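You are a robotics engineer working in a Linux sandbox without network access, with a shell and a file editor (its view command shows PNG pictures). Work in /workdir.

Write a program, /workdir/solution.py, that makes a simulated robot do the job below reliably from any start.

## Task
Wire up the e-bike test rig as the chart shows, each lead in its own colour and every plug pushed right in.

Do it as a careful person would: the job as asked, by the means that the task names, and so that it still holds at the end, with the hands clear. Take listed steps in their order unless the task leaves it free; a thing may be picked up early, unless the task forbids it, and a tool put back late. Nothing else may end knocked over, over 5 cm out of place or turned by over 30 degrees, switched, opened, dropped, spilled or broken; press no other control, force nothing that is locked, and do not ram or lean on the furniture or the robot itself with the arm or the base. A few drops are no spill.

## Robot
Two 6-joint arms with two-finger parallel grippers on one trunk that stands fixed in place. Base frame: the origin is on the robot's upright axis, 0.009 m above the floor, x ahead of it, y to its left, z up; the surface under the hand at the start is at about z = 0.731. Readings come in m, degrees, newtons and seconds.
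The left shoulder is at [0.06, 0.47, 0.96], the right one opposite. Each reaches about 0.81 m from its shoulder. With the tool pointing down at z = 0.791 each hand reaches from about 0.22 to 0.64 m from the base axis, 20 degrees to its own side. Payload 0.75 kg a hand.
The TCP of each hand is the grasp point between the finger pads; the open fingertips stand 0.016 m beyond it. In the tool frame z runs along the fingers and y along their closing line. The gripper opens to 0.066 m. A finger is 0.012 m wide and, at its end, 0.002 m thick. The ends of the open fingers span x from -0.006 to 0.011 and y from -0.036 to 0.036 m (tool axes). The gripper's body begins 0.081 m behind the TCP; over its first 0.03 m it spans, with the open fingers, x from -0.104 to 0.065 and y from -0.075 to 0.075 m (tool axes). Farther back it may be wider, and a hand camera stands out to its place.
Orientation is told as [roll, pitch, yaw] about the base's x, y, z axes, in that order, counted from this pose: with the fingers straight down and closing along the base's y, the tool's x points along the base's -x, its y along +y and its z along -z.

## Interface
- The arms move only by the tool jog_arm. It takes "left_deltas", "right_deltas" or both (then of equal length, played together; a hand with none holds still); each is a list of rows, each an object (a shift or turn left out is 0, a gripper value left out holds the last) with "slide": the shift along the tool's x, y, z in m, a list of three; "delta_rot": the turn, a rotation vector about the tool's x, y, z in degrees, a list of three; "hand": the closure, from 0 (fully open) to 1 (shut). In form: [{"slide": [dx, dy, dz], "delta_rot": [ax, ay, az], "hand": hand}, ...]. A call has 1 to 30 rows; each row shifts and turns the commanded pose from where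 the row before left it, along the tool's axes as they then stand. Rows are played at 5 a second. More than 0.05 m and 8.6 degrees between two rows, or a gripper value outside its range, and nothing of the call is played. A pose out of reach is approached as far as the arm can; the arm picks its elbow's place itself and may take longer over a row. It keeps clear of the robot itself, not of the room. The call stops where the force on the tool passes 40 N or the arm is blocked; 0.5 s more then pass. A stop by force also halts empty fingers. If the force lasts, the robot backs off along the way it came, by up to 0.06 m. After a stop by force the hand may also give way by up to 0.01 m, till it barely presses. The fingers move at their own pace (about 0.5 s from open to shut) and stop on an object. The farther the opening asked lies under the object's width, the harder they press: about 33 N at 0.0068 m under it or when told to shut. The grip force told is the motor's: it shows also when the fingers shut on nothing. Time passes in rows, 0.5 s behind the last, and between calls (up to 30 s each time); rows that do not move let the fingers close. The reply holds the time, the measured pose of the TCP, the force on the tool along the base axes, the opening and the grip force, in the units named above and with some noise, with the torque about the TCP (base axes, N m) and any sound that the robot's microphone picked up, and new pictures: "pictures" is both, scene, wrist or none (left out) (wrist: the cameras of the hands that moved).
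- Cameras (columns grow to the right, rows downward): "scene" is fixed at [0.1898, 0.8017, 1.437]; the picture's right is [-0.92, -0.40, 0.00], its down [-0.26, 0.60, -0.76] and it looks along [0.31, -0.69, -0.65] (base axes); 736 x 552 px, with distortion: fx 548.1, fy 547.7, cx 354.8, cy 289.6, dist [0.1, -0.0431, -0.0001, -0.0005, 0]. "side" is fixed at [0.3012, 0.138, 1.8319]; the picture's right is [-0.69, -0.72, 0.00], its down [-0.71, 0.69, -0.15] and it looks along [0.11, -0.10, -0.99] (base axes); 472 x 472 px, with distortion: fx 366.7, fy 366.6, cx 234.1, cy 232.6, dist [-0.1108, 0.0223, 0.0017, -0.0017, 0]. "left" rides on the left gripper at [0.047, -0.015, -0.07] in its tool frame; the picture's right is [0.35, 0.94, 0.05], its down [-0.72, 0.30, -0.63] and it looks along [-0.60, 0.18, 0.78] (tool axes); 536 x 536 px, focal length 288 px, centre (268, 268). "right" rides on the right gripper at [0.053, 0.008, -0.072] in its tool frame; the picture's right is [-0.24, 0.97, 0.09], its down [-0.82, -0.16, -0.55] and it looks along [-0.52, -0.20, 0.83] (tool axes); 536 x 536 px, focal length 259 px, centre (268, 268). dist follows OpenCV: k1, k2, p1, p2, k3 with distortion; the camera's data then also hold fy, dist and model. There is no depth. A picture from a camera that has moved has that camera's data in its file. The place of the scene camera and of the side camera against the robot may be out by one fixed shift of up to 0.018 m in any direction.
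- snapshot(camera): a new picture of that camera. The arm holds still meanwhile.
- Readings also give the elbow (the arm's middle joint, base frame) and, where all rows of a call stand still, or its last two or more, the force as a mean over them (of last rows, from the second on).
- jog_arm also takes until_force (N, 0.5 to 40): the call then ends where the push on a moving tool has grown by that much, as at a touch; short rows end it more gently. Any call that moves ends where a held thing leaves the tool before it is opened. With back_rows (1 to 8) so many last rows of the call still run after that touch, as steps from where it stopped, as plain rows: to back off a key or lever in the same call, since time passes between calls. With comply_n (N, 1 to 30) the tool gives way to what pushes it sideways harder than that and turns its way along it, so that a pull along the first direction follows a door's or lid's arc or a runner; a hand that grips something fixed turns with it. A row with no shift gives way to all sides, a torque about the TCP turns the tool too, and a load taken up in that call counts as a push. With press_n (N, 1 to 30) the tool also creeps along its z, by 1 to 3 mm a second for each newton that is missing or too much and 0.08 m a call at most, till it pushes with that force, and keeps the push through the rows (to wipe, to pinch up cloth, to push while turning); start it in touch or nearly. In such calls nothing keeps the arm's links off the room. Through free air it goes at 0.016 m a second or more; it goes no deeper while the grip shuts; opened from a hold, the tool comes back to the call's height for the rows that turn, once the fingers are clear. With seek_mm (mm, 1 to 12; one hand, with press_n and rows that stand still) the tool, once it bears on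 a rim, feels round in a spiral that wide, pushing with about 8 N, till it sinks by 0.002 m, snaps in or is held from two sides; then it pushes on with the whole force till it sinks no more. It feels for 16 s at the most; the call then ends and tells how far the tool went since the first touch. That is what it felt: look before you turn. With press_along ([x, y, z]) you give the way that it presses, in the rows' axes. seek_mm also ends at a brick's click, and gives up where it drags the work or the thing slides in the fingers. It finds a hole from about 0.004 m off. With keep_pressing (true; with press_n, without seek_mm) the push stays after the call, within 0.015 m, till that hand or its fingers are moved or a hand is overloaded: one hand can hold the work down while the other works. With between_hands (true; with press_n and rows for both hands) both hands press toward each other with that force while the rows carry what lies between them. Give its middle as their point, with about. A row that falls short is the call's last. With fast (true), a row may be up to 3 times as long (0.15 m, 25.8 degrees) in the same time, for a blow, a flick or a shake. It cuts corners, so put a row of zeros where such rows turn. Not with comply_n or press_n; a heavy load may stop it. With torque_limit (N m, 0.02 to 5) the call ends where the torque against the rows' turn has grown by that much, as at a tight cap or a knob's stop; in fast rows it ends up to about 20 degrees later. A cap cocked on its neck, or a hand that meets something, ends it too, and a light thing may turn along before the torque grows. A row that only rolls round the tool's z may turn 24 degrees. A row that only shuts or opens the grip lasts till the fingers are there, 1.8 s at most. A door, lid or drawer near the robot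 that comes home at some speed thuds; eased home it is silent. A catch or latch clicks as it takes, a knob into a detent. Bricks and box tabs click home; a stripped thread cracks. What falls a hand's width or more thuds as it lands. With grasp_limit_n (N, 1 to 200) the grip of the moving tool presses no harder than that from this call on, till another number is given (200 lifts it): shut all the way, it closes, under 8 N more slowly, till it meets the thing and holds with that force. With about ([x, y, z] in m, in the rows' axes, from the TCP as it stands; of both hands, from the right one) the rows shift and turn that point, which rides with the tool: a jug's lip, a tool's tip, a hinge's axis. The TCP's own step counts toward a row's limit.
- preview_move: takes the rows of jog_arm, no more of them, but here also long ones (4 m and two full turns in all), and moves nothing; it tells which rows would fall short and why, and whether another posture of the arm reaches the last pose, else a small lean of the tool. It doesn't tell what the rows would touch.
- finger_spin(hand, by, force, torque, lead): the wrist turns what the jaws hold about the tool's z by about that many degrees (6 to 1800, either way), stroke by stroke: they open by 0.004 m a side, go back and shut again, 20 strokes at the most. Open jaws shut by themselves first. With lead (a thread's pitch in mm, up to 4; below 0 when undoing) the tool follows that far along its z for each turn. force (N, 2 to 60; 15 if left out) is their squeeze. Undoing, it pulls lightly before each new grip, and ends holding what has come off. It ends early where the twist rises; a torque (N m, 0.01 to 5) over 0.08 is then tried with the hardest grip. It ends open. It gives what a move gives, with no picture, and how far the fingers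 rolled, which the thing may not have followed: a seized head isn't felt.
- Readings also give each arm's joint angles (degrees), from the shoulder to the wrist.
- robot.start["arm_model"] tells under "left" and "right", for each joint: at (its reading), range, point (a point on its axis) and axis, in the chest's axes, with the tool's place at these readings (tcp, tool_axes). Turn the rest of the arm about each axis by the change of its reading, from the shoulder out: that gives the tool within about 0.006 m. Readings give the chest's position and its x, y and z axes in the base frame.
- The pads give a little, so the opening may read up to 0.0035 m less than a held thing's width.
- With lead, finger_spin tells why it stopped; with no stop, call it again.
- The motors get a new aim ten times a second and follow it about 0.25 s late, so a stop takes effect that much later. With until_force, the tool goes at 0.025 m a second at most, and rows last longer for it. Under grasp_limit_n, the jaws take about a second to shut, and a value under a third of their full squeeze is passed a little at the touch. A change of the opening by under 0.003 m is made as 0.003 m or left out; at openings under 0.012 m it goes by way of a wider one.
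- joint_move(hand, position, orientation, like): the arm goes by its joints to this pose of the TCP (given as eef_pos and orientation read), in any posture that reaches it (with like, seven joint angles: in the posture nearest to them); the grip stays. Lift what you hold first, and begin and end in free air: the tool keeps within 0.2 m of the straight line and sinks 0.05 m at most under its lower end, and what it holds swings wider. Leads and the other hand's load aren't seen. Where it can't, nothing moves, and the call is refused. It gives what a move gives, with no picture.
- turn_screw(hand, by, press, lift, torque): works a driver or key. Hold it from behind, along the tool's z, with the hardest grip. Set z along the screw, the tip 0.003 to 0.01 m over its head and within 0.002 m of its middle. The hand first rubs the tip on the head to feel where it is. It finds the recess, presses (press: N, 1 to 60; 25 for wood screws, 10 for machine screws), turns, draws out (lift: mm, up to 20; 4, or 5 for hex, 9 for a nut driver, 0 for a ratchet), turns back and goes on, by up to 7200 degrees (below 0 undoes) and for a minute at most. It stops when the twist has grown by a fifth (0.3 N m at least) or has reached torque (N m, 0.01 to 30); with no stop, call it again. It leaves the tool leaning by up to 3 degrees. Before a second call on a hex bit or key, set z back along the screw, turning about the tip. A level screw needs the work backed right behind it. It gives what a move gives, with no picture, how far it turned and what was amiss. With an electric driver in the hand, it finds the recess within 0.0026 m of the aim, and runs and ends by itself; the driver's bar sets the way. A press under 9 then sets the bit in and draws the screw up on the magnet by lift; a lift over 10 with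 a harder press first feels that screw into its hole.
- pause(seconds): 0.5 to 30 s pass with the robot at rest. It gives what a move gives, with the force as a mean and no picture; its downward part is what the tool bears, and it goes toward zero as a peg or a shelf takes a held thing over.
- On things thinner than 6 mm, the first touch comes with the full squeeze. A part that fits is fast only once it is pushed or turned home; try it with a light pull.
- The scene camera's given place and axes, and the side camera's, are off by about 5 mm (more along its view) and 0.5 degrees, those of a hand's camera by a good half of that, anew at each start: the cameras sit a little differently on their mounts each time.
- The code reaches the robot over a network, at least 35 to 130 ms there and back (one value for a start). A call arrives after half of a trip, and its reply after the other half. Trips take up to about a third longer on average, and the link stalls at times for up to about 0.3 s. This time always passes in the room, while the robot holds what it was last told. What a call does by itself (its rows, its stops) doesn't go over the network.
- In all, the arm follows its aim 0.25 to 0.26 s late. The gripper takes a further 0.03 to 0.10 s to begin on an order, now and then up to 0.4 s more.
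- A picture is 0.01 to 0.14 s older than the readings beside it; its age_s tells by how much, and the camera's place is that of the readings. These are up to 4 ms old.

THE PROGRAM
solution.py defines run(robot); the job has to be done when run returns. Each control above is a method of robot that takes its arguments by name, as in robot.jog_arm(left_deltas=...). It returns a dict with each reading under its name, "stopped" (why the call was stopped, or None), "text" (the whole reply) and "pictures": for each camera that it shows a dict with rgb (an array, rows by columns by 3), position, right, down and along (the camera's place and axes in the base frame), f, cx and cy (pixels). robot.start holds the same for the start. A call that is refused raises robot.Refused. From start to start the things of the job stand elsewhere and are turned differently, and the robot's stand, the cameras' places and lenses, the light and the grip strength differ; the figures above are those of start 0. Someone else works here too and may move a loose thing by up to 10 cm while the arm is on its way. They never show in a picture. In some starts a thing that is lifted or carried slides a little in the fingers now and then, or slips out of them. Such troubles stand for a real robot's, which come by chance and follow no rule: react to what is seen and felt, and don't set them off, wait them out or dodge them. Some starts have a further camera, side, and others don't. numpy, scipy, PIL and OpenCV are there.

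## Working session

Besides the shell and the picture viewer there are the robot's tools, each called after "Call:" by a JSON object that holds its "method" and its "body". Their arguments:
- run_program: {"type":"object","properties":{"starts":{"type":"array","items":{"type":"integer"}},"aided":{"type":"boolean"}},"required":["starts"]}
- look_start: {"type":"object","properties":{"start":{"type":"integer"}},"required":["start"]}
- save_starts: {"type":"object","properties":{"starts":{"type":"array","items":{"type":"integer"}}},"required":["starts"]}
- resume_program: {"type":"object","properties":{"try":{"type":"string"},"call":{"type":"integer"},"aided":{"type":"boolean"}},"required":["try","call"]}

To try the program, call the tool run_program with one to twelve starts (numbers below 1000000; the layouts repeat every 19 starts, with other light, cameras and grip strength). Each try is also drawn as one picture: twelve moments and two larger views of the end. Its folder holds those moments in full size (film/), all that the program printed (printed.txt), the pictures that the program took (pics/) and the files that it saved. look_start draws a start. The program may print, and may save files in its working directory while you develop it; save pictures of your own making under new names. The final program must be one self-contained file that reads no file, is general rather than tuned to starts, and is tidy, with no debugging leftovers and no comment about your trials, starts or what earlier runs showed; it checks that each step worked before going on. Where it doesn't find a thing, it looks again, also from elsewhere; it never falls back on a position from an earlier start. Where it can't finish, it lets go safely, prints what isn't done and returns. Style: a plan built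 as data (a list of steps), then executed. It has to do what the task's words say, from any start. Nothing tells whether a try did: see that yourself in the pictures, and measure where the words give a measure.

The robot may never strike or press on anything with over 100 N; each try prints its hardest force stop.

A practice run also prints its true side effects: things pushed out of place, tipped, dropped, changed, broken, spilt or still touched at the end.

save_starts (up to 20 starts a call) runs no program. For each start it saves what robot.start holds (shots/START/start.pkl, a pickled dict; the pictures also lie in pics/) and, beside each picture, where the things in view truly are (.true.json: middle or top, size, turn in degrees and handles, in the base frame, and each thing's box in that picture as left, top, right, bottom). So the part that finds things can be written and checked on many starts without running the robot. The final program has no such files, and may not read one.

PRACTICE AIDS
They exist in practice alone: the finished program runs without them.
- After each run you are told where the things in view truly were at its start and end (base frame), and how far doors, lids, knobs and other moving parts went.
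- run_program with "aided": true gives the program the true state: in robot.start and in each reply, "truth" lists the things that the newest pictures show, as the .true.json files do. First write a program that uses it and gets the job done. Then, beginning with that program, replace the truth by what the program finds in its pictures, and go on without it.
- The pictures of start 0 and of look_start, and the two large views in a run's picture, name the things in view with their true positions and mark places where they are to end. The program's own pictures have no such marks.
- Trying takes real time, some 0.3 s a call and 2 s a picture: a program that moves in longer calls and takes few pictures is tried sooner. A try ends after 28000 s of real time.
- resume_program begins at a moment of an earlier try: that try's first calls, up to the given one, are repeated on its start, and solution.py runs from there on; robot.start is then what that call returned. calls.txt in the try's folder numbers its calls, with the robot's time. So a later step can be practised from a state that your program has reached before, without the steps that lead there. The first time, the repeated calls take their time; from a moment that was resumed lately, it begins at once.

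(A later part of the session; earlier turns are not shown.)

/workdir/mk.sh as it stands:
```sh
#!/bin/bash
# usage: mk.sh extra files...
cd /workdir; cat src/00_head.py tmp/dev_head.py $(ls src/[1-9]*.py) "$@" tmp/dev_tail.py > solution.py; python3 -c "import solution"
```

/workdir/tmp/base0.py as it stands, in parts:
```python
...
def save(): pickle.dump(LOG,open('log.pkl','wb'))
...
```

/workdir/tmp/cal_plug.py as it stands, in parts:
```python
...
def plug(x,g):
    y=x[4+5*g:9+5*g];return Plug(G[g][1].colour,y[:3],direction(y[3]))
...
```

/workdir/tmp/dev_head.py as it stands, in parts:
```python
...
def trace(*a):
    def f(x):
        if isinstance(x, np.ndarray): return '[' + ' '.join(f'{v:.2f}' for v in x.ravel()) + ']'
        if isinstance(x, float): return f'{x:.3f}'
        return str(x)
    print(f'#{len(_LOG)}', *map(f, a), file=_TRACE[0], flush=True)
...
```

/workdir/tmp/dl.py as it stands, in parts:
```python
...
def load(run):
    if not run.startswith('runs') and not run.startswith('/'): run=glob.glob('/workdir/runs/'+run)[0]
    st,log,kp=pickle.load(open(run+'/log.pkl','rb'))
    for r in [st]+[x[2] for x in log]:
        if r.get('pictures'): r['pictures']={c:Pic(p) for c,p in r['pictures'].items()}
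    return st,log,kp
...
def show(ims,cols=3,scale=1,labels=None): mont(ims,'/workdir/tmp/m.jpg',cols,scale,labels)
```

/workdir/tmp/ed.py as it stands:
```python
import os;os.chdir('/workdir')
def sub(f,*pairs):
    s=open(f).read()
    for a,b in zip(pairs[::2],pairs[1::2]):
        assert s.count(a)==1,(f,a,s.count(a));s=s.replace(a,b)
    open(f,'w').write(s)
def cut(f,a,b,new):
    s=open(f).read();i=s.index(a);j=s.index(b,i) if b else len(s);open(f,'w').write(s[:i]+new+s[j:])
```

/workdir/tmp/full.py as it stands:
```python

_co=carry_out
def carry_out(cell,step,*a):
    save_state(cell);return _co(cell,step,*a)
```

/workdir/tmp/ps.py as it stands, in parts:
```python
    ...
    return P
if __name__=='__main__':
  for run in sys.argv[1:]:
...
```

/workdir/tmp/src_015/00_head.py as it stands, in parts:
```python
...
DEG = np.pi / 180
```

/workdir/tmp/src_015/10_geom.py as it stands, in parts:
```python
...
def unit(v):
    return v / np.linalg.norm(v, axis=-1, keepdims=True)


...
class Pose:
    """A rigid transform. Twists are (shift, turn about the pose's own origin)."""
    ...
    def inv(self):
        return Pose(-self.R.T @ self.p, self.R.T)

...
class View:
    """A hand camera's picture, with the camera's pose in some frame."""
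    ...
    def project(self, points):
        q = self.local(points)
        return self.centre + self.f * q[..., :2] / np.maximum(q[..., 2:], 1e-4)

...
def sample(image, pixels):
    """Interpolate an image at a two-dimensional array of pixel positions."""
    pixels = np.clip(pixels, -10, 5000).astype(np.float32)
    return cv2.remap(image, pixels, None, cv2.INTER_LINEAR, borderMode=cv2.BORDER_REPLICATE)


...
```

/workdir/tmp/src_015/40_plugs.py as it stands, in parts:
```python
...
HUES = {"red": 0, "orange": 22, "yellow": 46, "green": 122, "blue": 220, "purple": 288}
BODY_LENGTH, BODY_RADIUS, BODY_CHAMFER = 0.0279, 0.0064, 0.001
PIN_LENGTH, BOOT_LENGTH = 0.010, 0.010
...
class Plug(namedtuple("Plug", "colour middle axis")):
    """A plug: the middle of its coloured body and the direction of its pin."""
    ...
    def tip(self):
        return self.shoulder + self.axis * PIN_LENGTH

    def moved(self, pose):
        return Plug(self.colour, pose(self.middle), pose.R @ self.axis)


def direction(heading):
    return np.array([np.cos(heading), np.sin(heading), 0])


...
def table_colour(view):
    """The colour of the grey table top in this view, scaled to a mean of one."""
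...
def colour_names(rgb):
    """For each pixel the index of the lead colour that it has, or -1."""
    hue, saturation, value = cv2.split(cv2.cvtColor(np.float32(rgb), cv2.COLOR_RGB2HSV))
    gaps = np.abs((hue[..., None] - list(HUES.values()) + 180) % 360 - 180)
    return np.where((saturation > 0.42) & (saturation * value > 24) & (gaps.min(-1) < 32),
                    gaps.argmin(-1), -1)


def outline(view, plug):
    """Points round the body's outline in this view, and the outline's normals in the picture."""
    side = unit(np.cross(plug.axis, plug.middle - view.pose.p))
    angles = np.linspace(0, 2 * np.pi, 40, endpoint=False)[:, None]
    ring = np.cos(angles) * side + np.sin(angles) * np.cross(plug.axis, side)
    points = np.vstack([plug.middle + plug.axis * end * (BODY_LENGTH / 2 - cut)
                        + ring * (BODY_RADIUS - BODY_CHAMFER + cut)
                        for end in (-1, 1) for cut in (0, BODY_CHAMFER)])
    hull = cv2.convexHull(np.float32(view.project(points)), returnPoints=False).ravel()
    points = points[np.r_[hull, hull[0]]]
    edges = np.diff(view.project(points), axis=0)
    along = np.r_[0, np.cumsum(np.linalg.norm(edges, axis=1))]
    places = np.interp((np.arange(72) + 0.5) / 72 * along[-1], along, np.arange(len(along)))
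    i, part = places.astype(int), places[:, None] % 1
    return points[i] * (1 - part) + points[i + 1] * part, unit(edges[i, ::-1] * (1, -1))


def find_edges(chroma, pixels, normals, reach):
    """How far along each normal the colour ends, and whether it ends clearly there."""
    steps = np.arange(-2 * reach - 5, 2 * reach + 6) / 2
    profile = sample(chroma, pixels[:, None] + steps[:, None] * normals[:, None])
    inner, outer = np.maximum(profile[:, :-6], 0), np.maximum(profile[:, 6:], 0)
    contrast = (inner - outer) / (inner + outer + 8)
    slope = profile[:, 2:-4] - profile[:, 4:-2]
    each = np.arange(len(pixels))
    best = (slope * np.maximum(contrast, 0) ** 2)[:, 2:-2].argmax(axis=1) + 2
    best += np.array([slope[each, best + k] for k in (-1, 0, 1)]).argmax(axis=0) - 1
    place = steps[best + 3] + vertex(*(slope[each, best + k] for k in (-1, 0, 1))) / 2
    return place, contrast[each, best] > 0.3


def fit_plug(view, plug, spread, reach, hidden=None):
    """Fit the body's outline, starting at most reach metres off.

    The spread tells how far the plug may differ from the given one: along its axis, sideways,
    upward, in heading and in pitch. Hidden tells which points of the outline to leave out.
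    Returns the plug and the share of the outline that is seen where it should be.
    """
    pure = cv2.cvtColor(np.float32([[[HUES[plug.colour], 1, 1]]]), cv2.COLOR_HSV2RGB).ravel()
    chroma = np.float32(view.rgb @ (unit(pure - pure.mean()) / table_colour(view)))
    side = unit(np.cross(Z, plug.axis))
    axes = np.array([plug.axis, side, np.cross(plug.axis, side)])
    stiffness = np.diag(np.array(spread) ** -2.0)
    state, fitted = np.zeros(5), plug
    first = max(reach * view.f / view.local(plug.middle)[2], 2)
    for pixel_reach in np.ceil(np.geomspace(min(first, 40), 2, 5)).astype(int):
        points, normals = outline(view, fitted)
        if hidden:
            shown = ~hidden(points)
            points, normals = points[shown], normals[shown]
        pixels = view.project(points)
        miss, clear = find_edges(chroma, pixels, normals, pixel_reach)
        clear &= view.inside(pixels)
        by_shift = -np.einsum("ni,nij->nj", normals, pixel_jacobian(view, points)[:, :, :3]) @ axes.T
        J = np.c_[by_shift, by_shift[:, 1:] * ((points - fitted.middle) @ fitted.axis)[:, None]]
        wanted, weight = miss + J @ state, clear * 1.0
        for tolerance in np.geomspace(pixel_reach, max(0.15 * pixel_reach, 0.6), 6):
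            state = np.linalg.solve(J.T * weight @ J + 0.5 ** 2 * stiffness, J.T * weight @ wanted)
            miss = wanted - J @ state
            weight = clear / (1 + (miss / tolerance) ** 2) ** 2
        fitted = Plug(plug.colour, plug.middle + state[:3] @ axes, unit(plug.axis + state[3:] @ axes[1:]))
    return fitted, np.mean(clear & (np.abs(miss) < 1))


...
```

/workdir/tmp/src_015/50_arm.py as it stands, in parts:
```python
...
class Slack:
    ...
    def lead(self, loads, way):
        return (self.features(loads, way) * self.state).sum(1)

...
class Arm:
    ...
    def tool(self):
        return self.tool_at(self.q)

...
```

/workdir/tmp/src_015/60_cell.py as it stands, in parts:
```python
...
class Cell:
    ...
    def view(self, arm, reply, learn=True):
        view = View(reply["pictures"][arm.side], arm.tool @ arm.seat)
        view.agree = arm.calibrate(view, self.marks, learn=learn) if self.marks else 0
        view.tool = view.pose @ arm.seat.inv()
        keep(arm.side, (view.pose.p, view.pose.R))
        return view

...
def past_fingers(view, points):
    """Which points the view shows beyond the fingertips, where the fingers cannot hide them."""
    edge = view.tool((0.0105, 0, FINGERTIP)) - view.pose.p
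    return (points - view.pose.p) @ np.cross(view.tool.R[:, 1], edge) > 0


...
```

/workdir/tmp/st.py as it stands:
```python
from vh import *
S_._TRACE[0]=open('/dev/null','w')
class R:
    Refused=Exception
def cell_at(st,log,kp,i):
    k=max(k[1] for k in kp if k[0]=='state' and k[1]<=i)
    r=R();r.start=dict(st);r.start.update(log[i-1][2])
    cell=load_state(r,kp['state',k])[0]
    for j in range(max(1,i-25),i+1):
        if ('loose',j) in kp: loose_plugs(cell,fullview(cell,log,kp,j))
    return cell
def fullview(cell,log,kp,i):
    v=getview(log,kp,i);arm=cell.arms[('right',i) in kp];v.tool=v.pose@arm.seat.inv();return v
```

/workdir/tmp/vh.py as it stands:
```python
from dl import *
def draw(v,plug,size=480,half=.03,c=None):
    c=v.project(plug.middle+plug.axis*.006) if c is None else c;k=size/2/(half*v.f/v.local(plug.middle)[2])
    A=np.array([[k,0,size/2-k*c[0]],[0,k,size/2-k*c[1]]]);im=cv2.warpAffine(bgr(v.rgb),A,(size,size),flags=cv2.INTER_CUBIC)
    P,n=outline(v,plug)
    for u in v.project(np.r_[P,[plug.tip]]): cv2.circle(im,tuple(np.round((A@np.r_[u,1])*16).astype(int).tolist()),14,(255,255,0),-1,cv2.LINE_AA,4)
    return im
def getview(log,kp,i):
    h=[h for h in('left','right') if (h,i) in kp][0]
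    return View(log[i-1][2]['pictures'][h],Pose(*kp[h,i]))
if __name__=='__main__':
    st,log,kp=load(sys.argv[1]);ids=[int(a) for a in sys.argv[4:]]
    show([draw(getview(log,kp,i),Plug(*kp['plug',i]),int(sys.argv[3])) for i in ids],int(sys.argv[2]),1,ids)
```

```bash
cd /workdir/tmp && cat > e1.py <<'E'
from ed import *
f='src/40_plugs.py'
sub(f,'''def direction(heading):
    return np.array([np.cos(heading), np.sin(heading), 0])
''','''def direction(heading):
    return np.stack([np.cos(heading), np.sin(heading), 0 * heading], axis=-1)
''',
'''def outline(view, plug):''','''def chroma_of(view, plug):
    """How strongly each pixel has the plug's own colour, and not that of another lead."""
    rgb = view.rgb / np.float32(table_colour(view))
    body = sample(rgb, view.project(plug.middle + np.outer(np.linspace(-0.012, 0.012, 15), plug.axis))[None])
    body = body[colour_names(body) == COLOURS.index(plug.colour)]
    if not len(body):
        return np.zeros_like(view.grey)
    own = unit(np.median(body - body.mean(axis=1, keepdims=True), axis=0))
    strength, stray = rgb @ own, rgb @ np.cross(own, unit(np.ones(3)))
    return np.float32(strength - np.clip(4 * (np.abs(stray) - 0.2 * strength - 3), 0, np.maximum(strength, 0)))


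def outline(view, plug):''',
'''    pure = cv2.cvtColor(np.float32([[[HUES[plug.colour], 1, 1]]]), cv2.COLOR_HSV2RGB).ravel()
    chroma = np.float32(view.rgb @ (unit(pure - pure.mean()) / table_colour(view)))
''','''    chroma = chroma_of(view, plug)
''',
'''BODY_LENGTH, BODY_RADIUS, BODY_CHAMFER =''','''COLOURS = tuple(HUES)
BODY_LENGTH, BODY_RADIUS, BODY_CHAMFER =''')
E
cat > t10.py <<'E'
from st import *
import re
out=[]
for d in sorted(glob.glob('/workdir/runs/015*')):
    st,log,kp=load(d);cell=cell_at(st,log,kp,400)
    for l in open(d+'/trace.txt'):
        t=l.split()
        if t[1]=='held':
            i=int(t[0][1:]);v=fullview(cell,log,kp,i);arm=cell.arms[('right',i) in kp];p=Plug(*kp['plug',i])
            cs=v.tool.R[:,1]*np.sign(arm.seat.p[1]);hid=lambda P:((P-p.middle)@cs>0.001)&~past_fingers(v,P)
            q,sh=fit_plug(v,p,(0.004, 0.002, 0.0015, 0.02, 0.002),.004,hid)
            h=p.moved(v.tool.inv());e=h._replace(axis=unit(h.axis*(1,0,1))).moved(v.tool)
            r,sh2=fit_plug(v,e,(0.004, 0.002, 0.004, 0.01, 0.3),.003,hid)
            out.append((int(d.split('start')[1]),i,float(t[2]),sh,(q.middle-p.middle)@p.axis*1e3,(q.middle-p.middle)[2]*1e3,sh2,np.arcsin(r.axis[2])/DEG,(r.tip-p.tip)[2]*1e3))
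O=np.array(out);np.save('/workdir/tmp/O.npy',O)
print(len(O),np.percentile(O[:,2:],[5,25,50,75,95],axis=0));print(O[np.abs(O[:,7])>8].round(2))
E
python3 e1.py && cd .. && ./mk.sh tmp/full.py && cd tmp && python3 t10.py
```

```text
259 [[  0.605   0.582  -0.157  -1.664   0.577 -11.858  -4.325]
 [  0.774   0.768  -0.019  -0.115   0.771  -1.736  -0.594]
 [  0.891   0.894   0.005   0.049   0.87    1.161   0.4  ]
 [  0.976   0.959   0.04    0.198   0.948   4.354   1.318]
 [  1.      1.      0.214   0.731   1.     12.918   4.454]]
[[   0.     38.      0.9     0.9    -0.01   -0.03    0.82   11.7     4.13]
 [   0.     39.      0.78    0.84    0.01    0.02    0.72   10.58    3.69]
 [   0.     41.      0.82    0.8     0.03    0.34    0.76   10.66    3.59]
 [   0.    372.      0.89    0.98    0.16    0.67    0.89    8.13    3.46]
 [   0.    469.      0.51    0.73    0.38   -0.74    0.68   -8.41   -4.55]
 [   0.    483.      0.81    0.83    0.06   -0.49    0.85   10.68    2.99]
 [   0.    604.      0.98    0.98   -0.01    0.05    0.87  -11.81   -3.48]
 [   0.    607.      1.      0.98   -0.01    0.02    0.93  -11.11   -3.57]
 [   0.    653.      1.      1.     -0.01   -0.06    0.96  -11.46   -3.64]
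 [   0.    656.      1.      1.     -0.01    0.03    0.89  -10.5    -3.31]
 [   0.    698.      1.      1.     -0.01   -0.02    0.87  -10.67   -3.01]
 [   0.   1031.      0.35    0.52   -4.33    0.54    0.59  -46.52  -25.96]
 [   0.   1042.      0.88    0.7     0.08   -1.41    0.74   10.76    3.12]
 [   0.   1044.      0.86    0.84   -0.02    0.57    0.82   10.61    2.45]
 [  13.     56.      0.83    0.83   -0.01    0.18    0.79   11.64    4.17]
 [  13.     58.      0.6     0.6    -0.02    0.64    0.49  -18.21   -6.45]
 [  13.    420.      0.8     0.7     0.      0.21    0.72    8.93    3.39]
 [  13.    473.      0.91    0.98    0.07   -0.25    0.96   -9.46   -3.97]
 [  13.    583.      0.63    0.55    0.08   -0.49    0.62   17.02    5.97]
 [  13.    749.      0.75    0.78   -0.13    0.15    0.88  -23.84   -5.41]
 [  13.    750.      0.74    0.78    0.02   -0.08    0.84  -14.58   -6.56]
 [  13.    752.      0.78    0.78   -0.02   -0.19    0.82  -14.63   -6.77]
 [  13.    781.      0.7     0.65   -0.13    0.85    0.82  -14.16   -3.42]
 [  13.    790.      0.78    0.78    0.07   -0.2     0.84  -19.26   -6.32]
 [  13.    791.      0.8     0.84    0.09    0.24    0.64   20.18    7.09]
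 [  13.    793.      0.82    0.8     0.02   -0.01    0.74   24.28    8.84]
 [  13.    835.      0.88    0.83    0.03    0.38    0.83   -9.25   -1.99]
 [  13.    867.      0.74    0.73    0.11    0.25    0.82  -15.98   -4.89]
 [  13.    869.      0.53    0.61   -0.09   -0.38    0.84  -15.17   -5.43]
 [   3.     78.      0.96    0.88    0.05   -1.      0.78  -12.07   -5.57]
 [   3.     79.      0.94    0.86    0.13   -0.64    0.92   14.39    4.39]
 [   3.     81.      0.74    0.76    0.03    0.2     0.7    17.73    4.11]
 [   3.    167.      0.79    0.75   -0.83   -1.71    0.73   11.29    2.99]
 [   3.    170.      0.6     0.64   -0.18   -0.44    0.53   10.48    4.45]
 [   3.    212.      0.54    0.57   -0.02    0.05    0.51   12.06    6.66]
 [   3.    383.      0.67    0.73   -0.08    0.1     0.68  -23.74   -9.07]
 [   3.    384.      0.61    0.67    0.01   -0.49    0.76   -9.46   -0.15]
 [   3.    386.      0.59    0.62    0.46   -1.81    0.65  -10.56   -2.97]
 [   3.    400.      0.73    0.73   -0.01    0.45    0.81  -11.84   -3.33]
 [   3.    646.      0.98    0.96    0.04   -0.16    0.94    8.31    3.4 ]
 [   4.    116.      0.96    0.96    0.02   -0.07    0.9    -8.84   -2.4 ]
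 [   4.    358.      0.66    0.73    0.76   -0.45    0.58    8.98   -0.91]
 [   4.    455.      0.59    0.57   -0.41   -2.06    0.68    8.88    0.37]
 [   4.    510.      0.65    0.57   -0.14    1.77    0.47   16.32    6.59]
 [   4.    556.      0.72    0.58    0.14    0.72    0.44   22.04    9.96]
 [   4.    559.      0.7     0.58   -1.     -6.1     0.57    9.16   -4.3 ]
 [   4.    605.      0.64    0.53   -0.3    -2.52    0.53   12.94    1.35]
 [   4.    608.      0.67    0.56   -0.52   -4.22    0.55   13.46   -0.47]
 [   4.    654.      0.53    0.59    0.29    2.      0.54   12.94   -0.9 ]
 [   4.    668.      0.91    0.83   -0.03   -0.74    0.76   13.26    5.54]
 [   4.    670.      0.8     0.67   -0.29   -4.89    0.59   17.22    3.84]
 [   4.    886.      0.74    0.79   -0.03   -0.19    0.96  -23.28   -9.8 ]
 [   4.    939.      1.      0.98    0.09    0.27    0.85    8.1     3.43]
 [   4.   1016.      0.82    0.89    0.14   -0.14    0.84    8.67    2.72]
 [   4.   1018.      0.82    0.96   -0.04   -0.93    0.84   14.17    5.6 ]
 [   4.   1064.      0.87    0.89    0.06   -0.41    0.82   12.7     4.51]
 [   4.   1067.      0.84    0.87    0.11   -0.      0.8    12.92    4.5 ]
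 [   4.   1083.      0.7     0.8     0.15   -0.26    0.73    9.32    4.48]
 [   4.   1086.      0.77    0.89    0.05   -0.4     0.8    10.52    2.6 ]
 [   4.   1097.      0.75    0.75    0.02   -0.45    0.7     9.89    4.45]
 [   4.   1197.      0.96    0.92    0.05    0.52    0.9   -13.2    -3.33]]
```

```bash
cd /workdir/tmp && cat > t11.py <<'E'
from st import *
ims=[];lab=[]
for s,ids in ((4,(510,559,670,1018)),(3,(81,170)),(0,(41,607)),(13,(58,583))):
    st,log,kp=load(f'015_start{s}')
    for i in ids:
        v=getview(log,kp,i);v.rgb=255*(v.rgb/255)**.55;p=Plug(*kp['plug',i]);c=v.project(p.middle+p.axis*.003);k=4.6
        A=np.array([[k,0,160-k*c[0]],[0,k,330-k*c[1]]]);ims.append(cv2.warpAffine(bgr(v.rgb),A,(320,660),flags=cv2.INTER_CUBIC));lab.append(f'{s}#{i}')
show(ims,5,1,lab)
E
python3 t11.py
```

```text
(no output)
```

View /workdir/tmp/m.jpg

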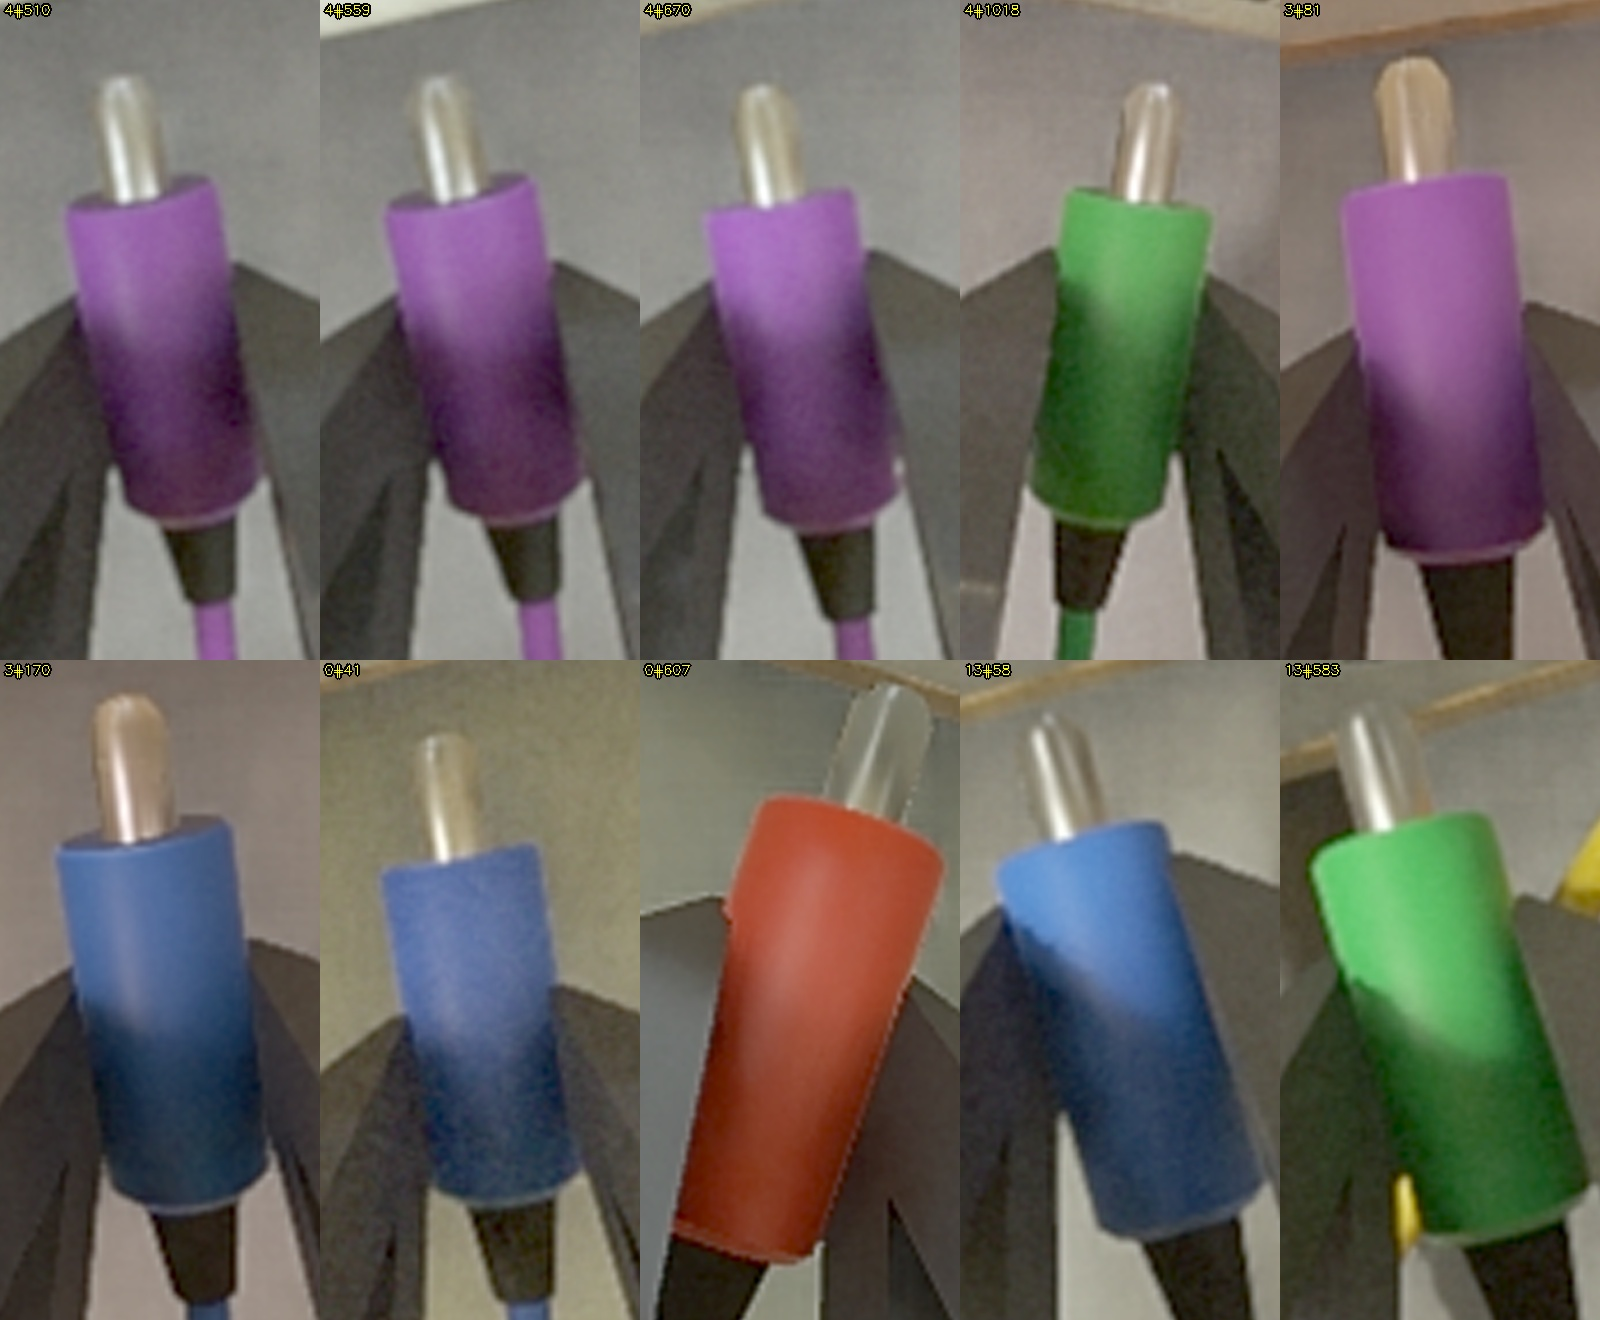

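```bash
cd /workdir/tmp && cat > e2.py <<'E'
from ed import *
f='src/40_plugs.py'
sub(f,'''def find_edges(''','''def upper_edges(view, plug):
    """Like outline, but along the near rims of the body's ends, whose curves tell its pitch."""
    side = unit(np.cross(plug.axis, plug.middle - view.pose.p))
    angles = np.linspace(-1.05, 1.05, 20)[:, None]
    rim = (np.sin(angles) * side + np.cos(angles) * np.cross(plug.axis, side)) * RIM_R
    flank = np.linspace(1, -1, 20)[:, None] * plug.axis * (BODY_LENGTH / 2 - BODY_CHAMFER)
    end, flanks = plug.axis * RIM_L, side * BODY_RADIUS
    lines = plug.middle + np.array([end + rim, flanks + flank, rim[::-1] - end, -flanks - flank])
    normals = unit(np.gradient(view.project(lines), axis=1)[..., ::-1] * (-1, 1))
    return lines.reshape(-1, 3), normals.reshape(-1, 2)


RIM_R, RIM_L = 0.006, 0.01385


def find_edges(''',
'def fit_plug(view, plug, spread, reach, hidden=None):','def fit_plug(view, plug, spread, reach, edges=outline):',
"upward, in heading and in pitch. Hidden tells which points of the outline to leave out.","upward, in heading and in pitch.",
'''        points, normals = outline(view, fitted)
        if hidden:
            shown = ~hidden(points)
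            points, normals = points[shown], normals[shown]
''','''        points, normals = edges(view, fitted)
''')
E
cat > t12.py <<'E'
from st import *
D=[]
for d in sorted(glob.glob('/workdir/runs/015*')):
    st,log,kp=load(d);cell=cell_at(st,log,kp,400);n=0;g=0
    for l in open(d+'/trace.txt'):
        t=l.split()
        if t[1]=='grasp': n=0;g=int(t[0][1:])
        if t[1] in('push','seen'): n=9
        if t[1]=='held':
            i=int(t[0][1:]);v=fullview(cell,log,kp,i);arm=cell.arms[('right',i) in kp]
            D.append(dict(s=int(d.split('start')[1]),i=i,g=g,n=n,pic=dict(v.picture),pose=(v.pose.p,v.pose.R),tool=(v.tool.p,v.tool.R),cs=np.sign(arm.seat.p[1]),plug=kp['plug',i]));n+=1
pickle.dump(D,open('held.pkl','wb'))
E
cat > t13.py <<'E'
from st import *
D=pickle.load(open('held.pkl','rb'))
def prep(d):
    v=View(Pic(d['pic']),Pose(*d['pose']));v.tool=Pose(*d['tool']);p=Plug(*d['plug'])
    h=p.moved(v.tool.inv());e=h._replace(axis=unit(h.axis*(1,0,1))).moved(v.tool);cs=v.tool.R[:,1]*d['cs']
    def edges(v,q):
        P,N=upper_edges(v,q);k=~(((P-q.middle)@cs>0.001)&~past_fingers(v,P));return P[k],N[k]
    return v,e,edges
if __name__=='__main__':
  G={}
  for d in D:
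    v,e,edges=prep(d)
    r,sh=fit_plug(v,e,(0.004, 0.002, 0.004, 0.02, 0.3),.003,edges)
    hm=v.tool.inv()(r.middle);ha=v.tool.R.T@e.axis
    G.setdefault((d['s'],d['g'],e.colour[0]),[]).append((d['n'],(np.arcsin(r.axis[2])-np.arcsin(e.axis[2]))/DEG,(hm[2]*ha[0]-hm[0]*ha[2])*1e3,sh))
  dev=[]
  for k,g in G.items():
    print(*k,' '.join(f"{'|' if n==9 else ''}{p:.0f}/{z:.0f}{'?' if s<.6 else ''}" for n,p,z,s in g),end=' ;; ')
    a=np.array([x for x in g if x[0]<3])
    if len(a)==3: dev.append(np.r_[a[:,1:3].std(0,ddof=1),a[:,1:].mean(0)])
  print();print(np.percentile(dev,[10,25,50,75,90],axis=0))
E
python3 e2.py && cd .. && ./mk.sh tmp/full.py && cd tmp && python3 t12.py && python3 t13.py
```

```text
0 23 b 2/7 ;; 0 37 b 3/12 3/12 2/13 ;; 0 82 b 2/7 -0/8 -0/7 ;; 0 138 y -1/12 ;; 0 149 y -1/8 0/8 -2/8 |-5/8 -3/7 |-2/7 -2/8 |1/7 ;; 0 310 y -1/3 -2/8 -4/8 ;; 0 360 p -1/4 ;; 0 371 p 3/7 ;; 0 383 p -4/-7? ;; 0 468 p -12/10 ;; 0 481 p -0/5 6/6 0/5 |-1/5 -1/5 ;; 0 543 r -3/12 ;; 0 554 r -5/6 -5/6 -5/6 |-8/5 -7/5 |-6/6 -6/6 |-4/5 ;; 0 711 r 2/8 1/8 0/8 ;; 0 759 r -2/7? ;; 0 771 r 1/7 2/8 -0/8 ;; 0 812 g 0/8 0/10 3/10 ;; 0 844 g 2/8 4/10 4/9 ;; 0 885 o -2/7 -2/7 -1/6 |-1/7 -1/7 ;; 0 972 o 2/8 ;; 0 985 o -4/7 -6/7 -4/7 ;; 0 1030 p -45/17? ;; 0 1040 p 7/8 9/10 9/9 ;; 13 54 b 1/10 -8/8 -11/6? ;; 13 86 y -1/9 1/9 -2/9 ;; 13 285 o 0/9 2/9 2/8 ;; 13 328 o -2/9 2/8 3/7 |6/6 ;; 13 374 o -1/8 4/8 -4/6? ;; 13 416 p -5/10 -4/10 9/8 |-2/8 |-6/6 ;; 13 471 p 3/13 -16/9 2/13 |-5/11 ;; 13 522 r -2/9 1/9 5/8 ;; 13 566 g -2/14 ;; 13 579 g -0/8 5/10 10/6 ;; 13 619 b -4/9 2/12 1/9 |0/9 1/9 |0/9 1/9 |2/9 ;; 13 748 b -26/1 -13/8 -15/8 |-15/6 ;; 13 789 b -20/6 10/11 -25/-0 |-1/4 |-17/3 ;; 13 851 y -1/10 ;; 13 866 y -33/4 -19/6 ;; 13 880 y -3/8 -0/8 9/7 ;; 13 896 y -1/8 1/8 0/8 ;; 3 38 p 1/9 -2/7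 0/10 ;; 3 77 p -20/8 6/9 14/11 |2/8 |3/8 ;; 3 153 b -0/8 ;; 3 166 b -0/9 -3/8 -1/10 |-1/10 ;; 3 225 b 0/8 6/9 -3/9 |4/10 -1/9 |-4/9 |1/6 ;; 3 332 b -10/5 -4/6 -6/5 ;; 3 370 y -1/13 ;; 3 382 y -18/7 -10/12 -16/9 ;; 3 399 y -3/7 -6/7 -5/7 |0/5 |-3/3 ;; 3 456 y -4/11 ;; 3 468 y -3/6 -4/6 -3/6 |-4/5 -1/6 ;; 3 533 g -2/9 -1/8 10/8 ;; 3 645 o 7/11 5/12 2/11 ;; 3 682 o -3/9 -1/9 -0/9 ;; 3 725 r -1/8 ;; 3 738 r -7/11 ;; 3 753 r 0/7 1/7 1/7 ;; 3 787 r -4/10 -4/10 -4/9 |5/12 ;; 3 845 g -1/10 ;; 3 857 g -0/6 1/7 1/7 ;; 4 23 y 0/10 -2/9 -2/10 |-1/10 -0/9 ;; 4 114 y -1/11 -15/8 -9/8 |-8/8 -6/9 |-14/7 -5/10 |-6/8 ;; 4 245 y -3/10 -5/9 -2/9 |-2/9 -3/9 ;; 4 344 p -2/9 ;; 4 356 p -11/11 3/11 4/11 |5/12 4/11 |5/12 ;; 4 469 p -2/11 4/12 4/12 ;; 4 506 p -7/10 -5/10 10/13 |11/14 7/13 |9/14 10/13 |10/13 ;; 4 666 p -1/10 2/11 10/13 ;; 4 699 b -3/11 -2/11 -1/10 ;; 4 731 b -6/9 2/11 3/9 ;; 4 767 r 0/11 0/10 1/10 ;; 4 799 r 3/9 4/9 1/9 |0/9 -1/10 ;; 4 885 o -26/7 ;; 4 897 o 4/10 5/13 4/11 ;; 4 938 o -0/9 -3/9 -1/9 ;; 4 980 g 1/11 -2/10 0/10 ;; 4 1014 g -2/10 -3/11 -2/10 |-1/10 -1/10 |-2/10 -2/10 |-0/10 ;; 4 1110 g -7/9 -6/9 -4/9 |-5/9 -3/9 |-6/8 |-11/5 ;; 
[[ 0.699  0.151 -5.955  6.305  0.761]
 [ 0.963  0.251 -2.613  7.489  0.824]
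 [ 1.634  0.688 -0.375  8.84   0.876]
 [ 4.565  1.221  1.168  9.694  0.938]
 [ 7.421  1.98   2.933 11.152  0.978]]
```

```bash
cd /workdir/tmp && cat > t14.py <<'E'
from t13 import *
ims=[];lab=[]
for a in sys.argv[1:]:
    s,i=map(int,a.split(','));d=[d for d in D if (d['s'],d['i'])==(s,i)][0];v,e,edges=prep(d)
    r,sh=fit_plug(v,e,(0.004, 0.002, 0.004, 0.02, 0.3),.003,edges)
    P,N=edges(v,r);U=v.project(P);ch=chroma_of(v,e);m,ok=find_edges(ch,U,N,2)
    c=v.project(r.middle);k=5;A=np.array([[k,0,160-k*c[0]],[0,k,280-k*c[1]]]);im=cv2.warpAffine(bgr(255*(v.rgb/255)**.55),A,(320,560),flags=cv2.INTER_CUBIC)
    for u,n,mm,o in zip(U,N,m,ok):
        cv2.circle(im,tuple(np.round((A@np.r_[u,1])*16).astype(int).tolist()),14,(255,255,0),-1,cv2.LINE_AA,4)
        if o>0: cv2.circle(im,tuple(np.round((A@np.r_[u+n*mm,1])*16).astype(int).tolist()),20,(255,255,255),-1,cv2.LINE_AA,4)
    ims.append(im);lab.append(f'{a} {(np.arcsin(r.axis[2])-np.arcsin(e.axis[2]))/DEG:.0f}')
show(ims,5,1,lab)
E
python3 t14.py 4,510 4,508 3,78 3,81 13,58 13,583 13,473 4,116 3,537 13,793
```

```text
(no output)
```

View /workdir/tmp/m.jpg

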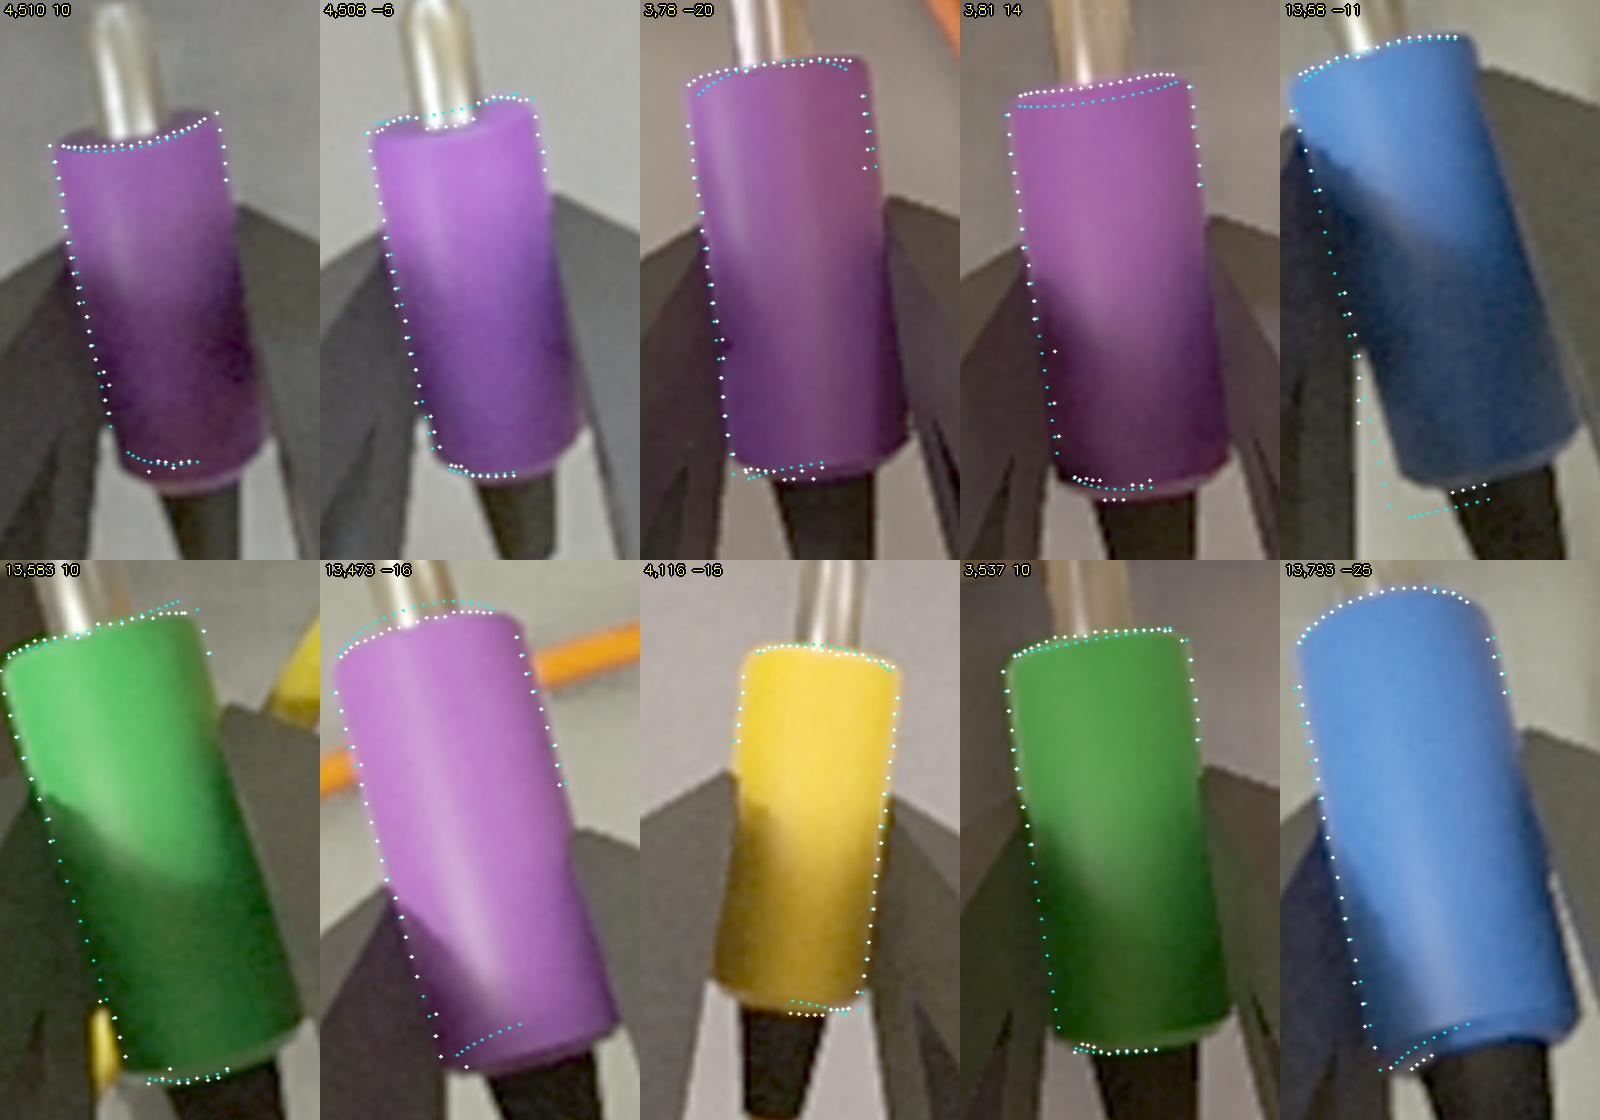

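```bash
cd /workdir/tmp && cat > e3.py <<'E'
from ed import *
f='src/40_plugs.py'
sub(f,'''        J = np.c_[by_shift, by_shift[:, 1:] * ((points - fitted.middle) @ fitted.axis)[:, None]]
''','''        levers = (points - fitted.middle) @ axes.T
        J = np.c_[by_shift, by_shift[:, 1:] * levers[:, :1] - by_shift[:, :1] * levers[:, 1:]]
''')
E
python3 e3.py && cd .. && ./mk.sh tmp/full.py && cd tmp && sed -i 's/@cs>0.001/@cs>0.0045/; s/0.004, 0.02, 0.3/0.004, 0.006, 0.3/' t13.py t14.py && python3 t13.py
```

```text
0 23 b 1/7 ;; 0 37 b 2/12 2/12 0/13 ;; 0 82 b 3/7 -1/8 -0/7 ;; 0 138 y -1/12 ;; 0 149 y -1/8 -0/8 1/8 |1/7 2/7 |2/7 1/8 |4/7 ;; 0 310 y -1/8 -3/8 2/8 ;; 0 360 p 0/4 ;; 0 371 p 4/7 ;; 0 383 p 0/7 ;; 0 468 p -10/10 ;; 0 481 p 3/5 2/7 -3/6 |-3/6 -0/5 ;; 0 543 r -2/12 ;; 0 554 r -6/6 -2/6 -5/6 |-5/6 -5/6 |-4/6 -4/6 |-3/5 ;; 0 711 r 2/8 3/8 1/8 ;; 0 759 r -3/-10? ;; 0 771 r 1/7 1/8 2/8 ;; 0 812 g 0/8 -3/10 1/9 ;; 0 844 g 1/8 -1/10 2/8 ;; 0 885 o -0/7 -1/7 -1/7 |-1/7 -1/7 ;; 0 972 o 0/8 ;; 0 985 o -1/6 -5/7 -1/7 ;; 0 1030 p -24/6? ;; 0 1040 p 5/9 6/11 5/11 ;; 13 54 b 0/10 -4/10 -5/10 ;; 13 86 y -0/9 2/8 1/8 ;; 13 285 o -1/9 0/9 1/8 ;; 13 328 o -1/8 2/8 7/7 |7/6 ;; 13 374 o -0/8 1/8 7/8 ;; 13 416 p -1/11 -3/8 -2/9 |-4/8 |-6/5 ;; 13 471 p 1/10 -1/12 0/12 |-5/12 ;; 13 522 r -1/8 1/9 2/8 ;; 13 566 g 2/14 ;; 13 579 g -0/9 2/7 8/7 ;; 13 619 b 1/11 1/11 1/9 |0/9 1/9 |1/9 2/9 |1/9 ;; 13 748 b -22/3 -16/7 -16/7 |-17/6 ;; 13 789 b -18/4 -17/3 -17/2 |-9/3 |-10/5 ;; 13 851 y -7/11 ;; 13 866 y -28/1 -18/7 ;; 13 880 y -0/8 -0/7 10/7 ;; 13 896 y 1/8 1/8 1/8 ;; 3 38 p 4/8 -1/8 -1/10 ;; 3 77 p -0/10 1/10 6/11 |9/10 |4/8 ;; 3 153 b 1/8 ;; 3 166 b 1/8 -6/9 -0/10 |1/9 ;; 3 225 b 0/8 4/10 1/10 |2/10 1/9 |-7/8 |-3/6 ;; 3 332 b -4/7 -4/6 -3/6 ;; 3 370 y -0/13 ;; 3 382 y -24/2 -14/10 -15/11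 ;; 3 399 y -6/6 -6/7 -6/7 |2/5 |-2/3 ;; 3 456 y 1/11 ;; 3 468 y -4/6 -4/6 -3/5 |-2/5 1/5 ;; 3 533 g -1/9 1/8 2/8 ;; 3 645 o 4/11 5/12 3/11 ;; 3 682 o 2/9 2/9 6/8 ;; 3 725 r 1/7 ;; 3 738 r -3/11 ;; 3 753 r 0/7 -0/7 -0/6 ;; 3 787 r -3/10 -4/9 -3/9 |0/14 ;; 3 845 g 1/10 ;; 3 857 g 1/6 0/7 0/7 ;; 4 23 y -0/10 -0/9 2/9 |3/9 4/8 ;; 4 114 y -2/10 -2/10 0/10 |1/10 0/10 |-1/10 0/10 |2/10 ;; 4 245 y -2/10 -2/9 0/8 |0/8 -0/8 ;; 4 344 p -0/8 ;; 4 356 p 2/5 3/11? 2/12 |4/12 3/12 |4/12 ;; 4 469 p 0/10 2/12 2/11 ;; 4 506 p -1/9 -2/10 4/14 |9/14 4/15 |5/13 9/13 |-3/11 ;; 4 666 p 1/9 1/11 4/12 ;; 4 699 b -3/10 -2/11 -2/9 ;; 4 731 b -4/10 -2/10 0/9 ;; 4 767 r 1/11 1/10 1/10 ;; 4 799 r 3/9 4/8 5/8 |4/8 4/8 ;; 4 885 o -23/7 ;; 4 897 o 4/10 5/12 4/11 ;; 4 938 o -1/9 0/8 1/8 ;; 4 980 g 0/11 -2/10 -1/9 ;; 4 1014 g 1/9 -1/10 -2/10 |-3/10 -2/10 |-2/10 -3/9 |-0/10 ;; 4 1110 g -6/9 -8/10 -6/9 |-7/9 -6/9 |-6/8 |-9/5 ;; 
[[ 0.354  0.214 -3.942  6.476  0.777]
 [ 0.757  0.391 -1.472  7.575  0.831]
 [ 1.257  0.688  0.498  8.582  0.87 ]
 [ 2.182  0.872  1.645  9.8    0.932]
 [ 3.626  1.147  3.161 10.98   0.952]]
```

```bash
cd /workdir/tmp && cat > t15.py <<'E'
from st import *
out=[]
for d in sorted(glob.glob('/workdir/runs/015*')):
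    st,log,kp=load(d);f=0
    for l in open(d+'/trace.txt'):
        t=l.split()
        if t[1]=='push': f=1
        if t[1]=='seen' and f:
            f=0;i=int(t[0][1:]);v=getview(log,kp,i);p=Plug(*kp['plug',i])
            if float(t[4])>.8 and p.tip[0]>.009:
                r,sh=fit_plug(v,p,(0.004, 0.002, 0.004, 0.05, 0.3),.003,upper_edges);q,s2=fit_plug(v,p,(0.004, 0.002, 0.004, 0.05, 0.3),.003)
                out.append((r.middle[2]*1e3,r.axis[2]/DEG,r.tip[0]*1e3,sh,q.middle[2]*1e3,q.axis[2]/DEG,q.tip[0]*1e3,s2))
print(len(out));print(np.percentile(out,[10,25,50,75,90],axis=0))
E
python3 t15.py
```

```text
44
[[ 0.213  0.213  9.56   0.912 -0.767 -0.822  9.77   0.935]
 [ 0.583  1.59   9.715  0.959 -0.248  1.703 10.007  0.958]
 [ 1.208  3.866  9.971  0.988  0.58   3.085 10.146  0.986]
 [ 2.062  5.369 10.125  1.     1.42   4.211 10.26   1.   ]
 [ 2.871  6.798 10.241  1.     2.12   5.761 10.441  1.   ]]
```

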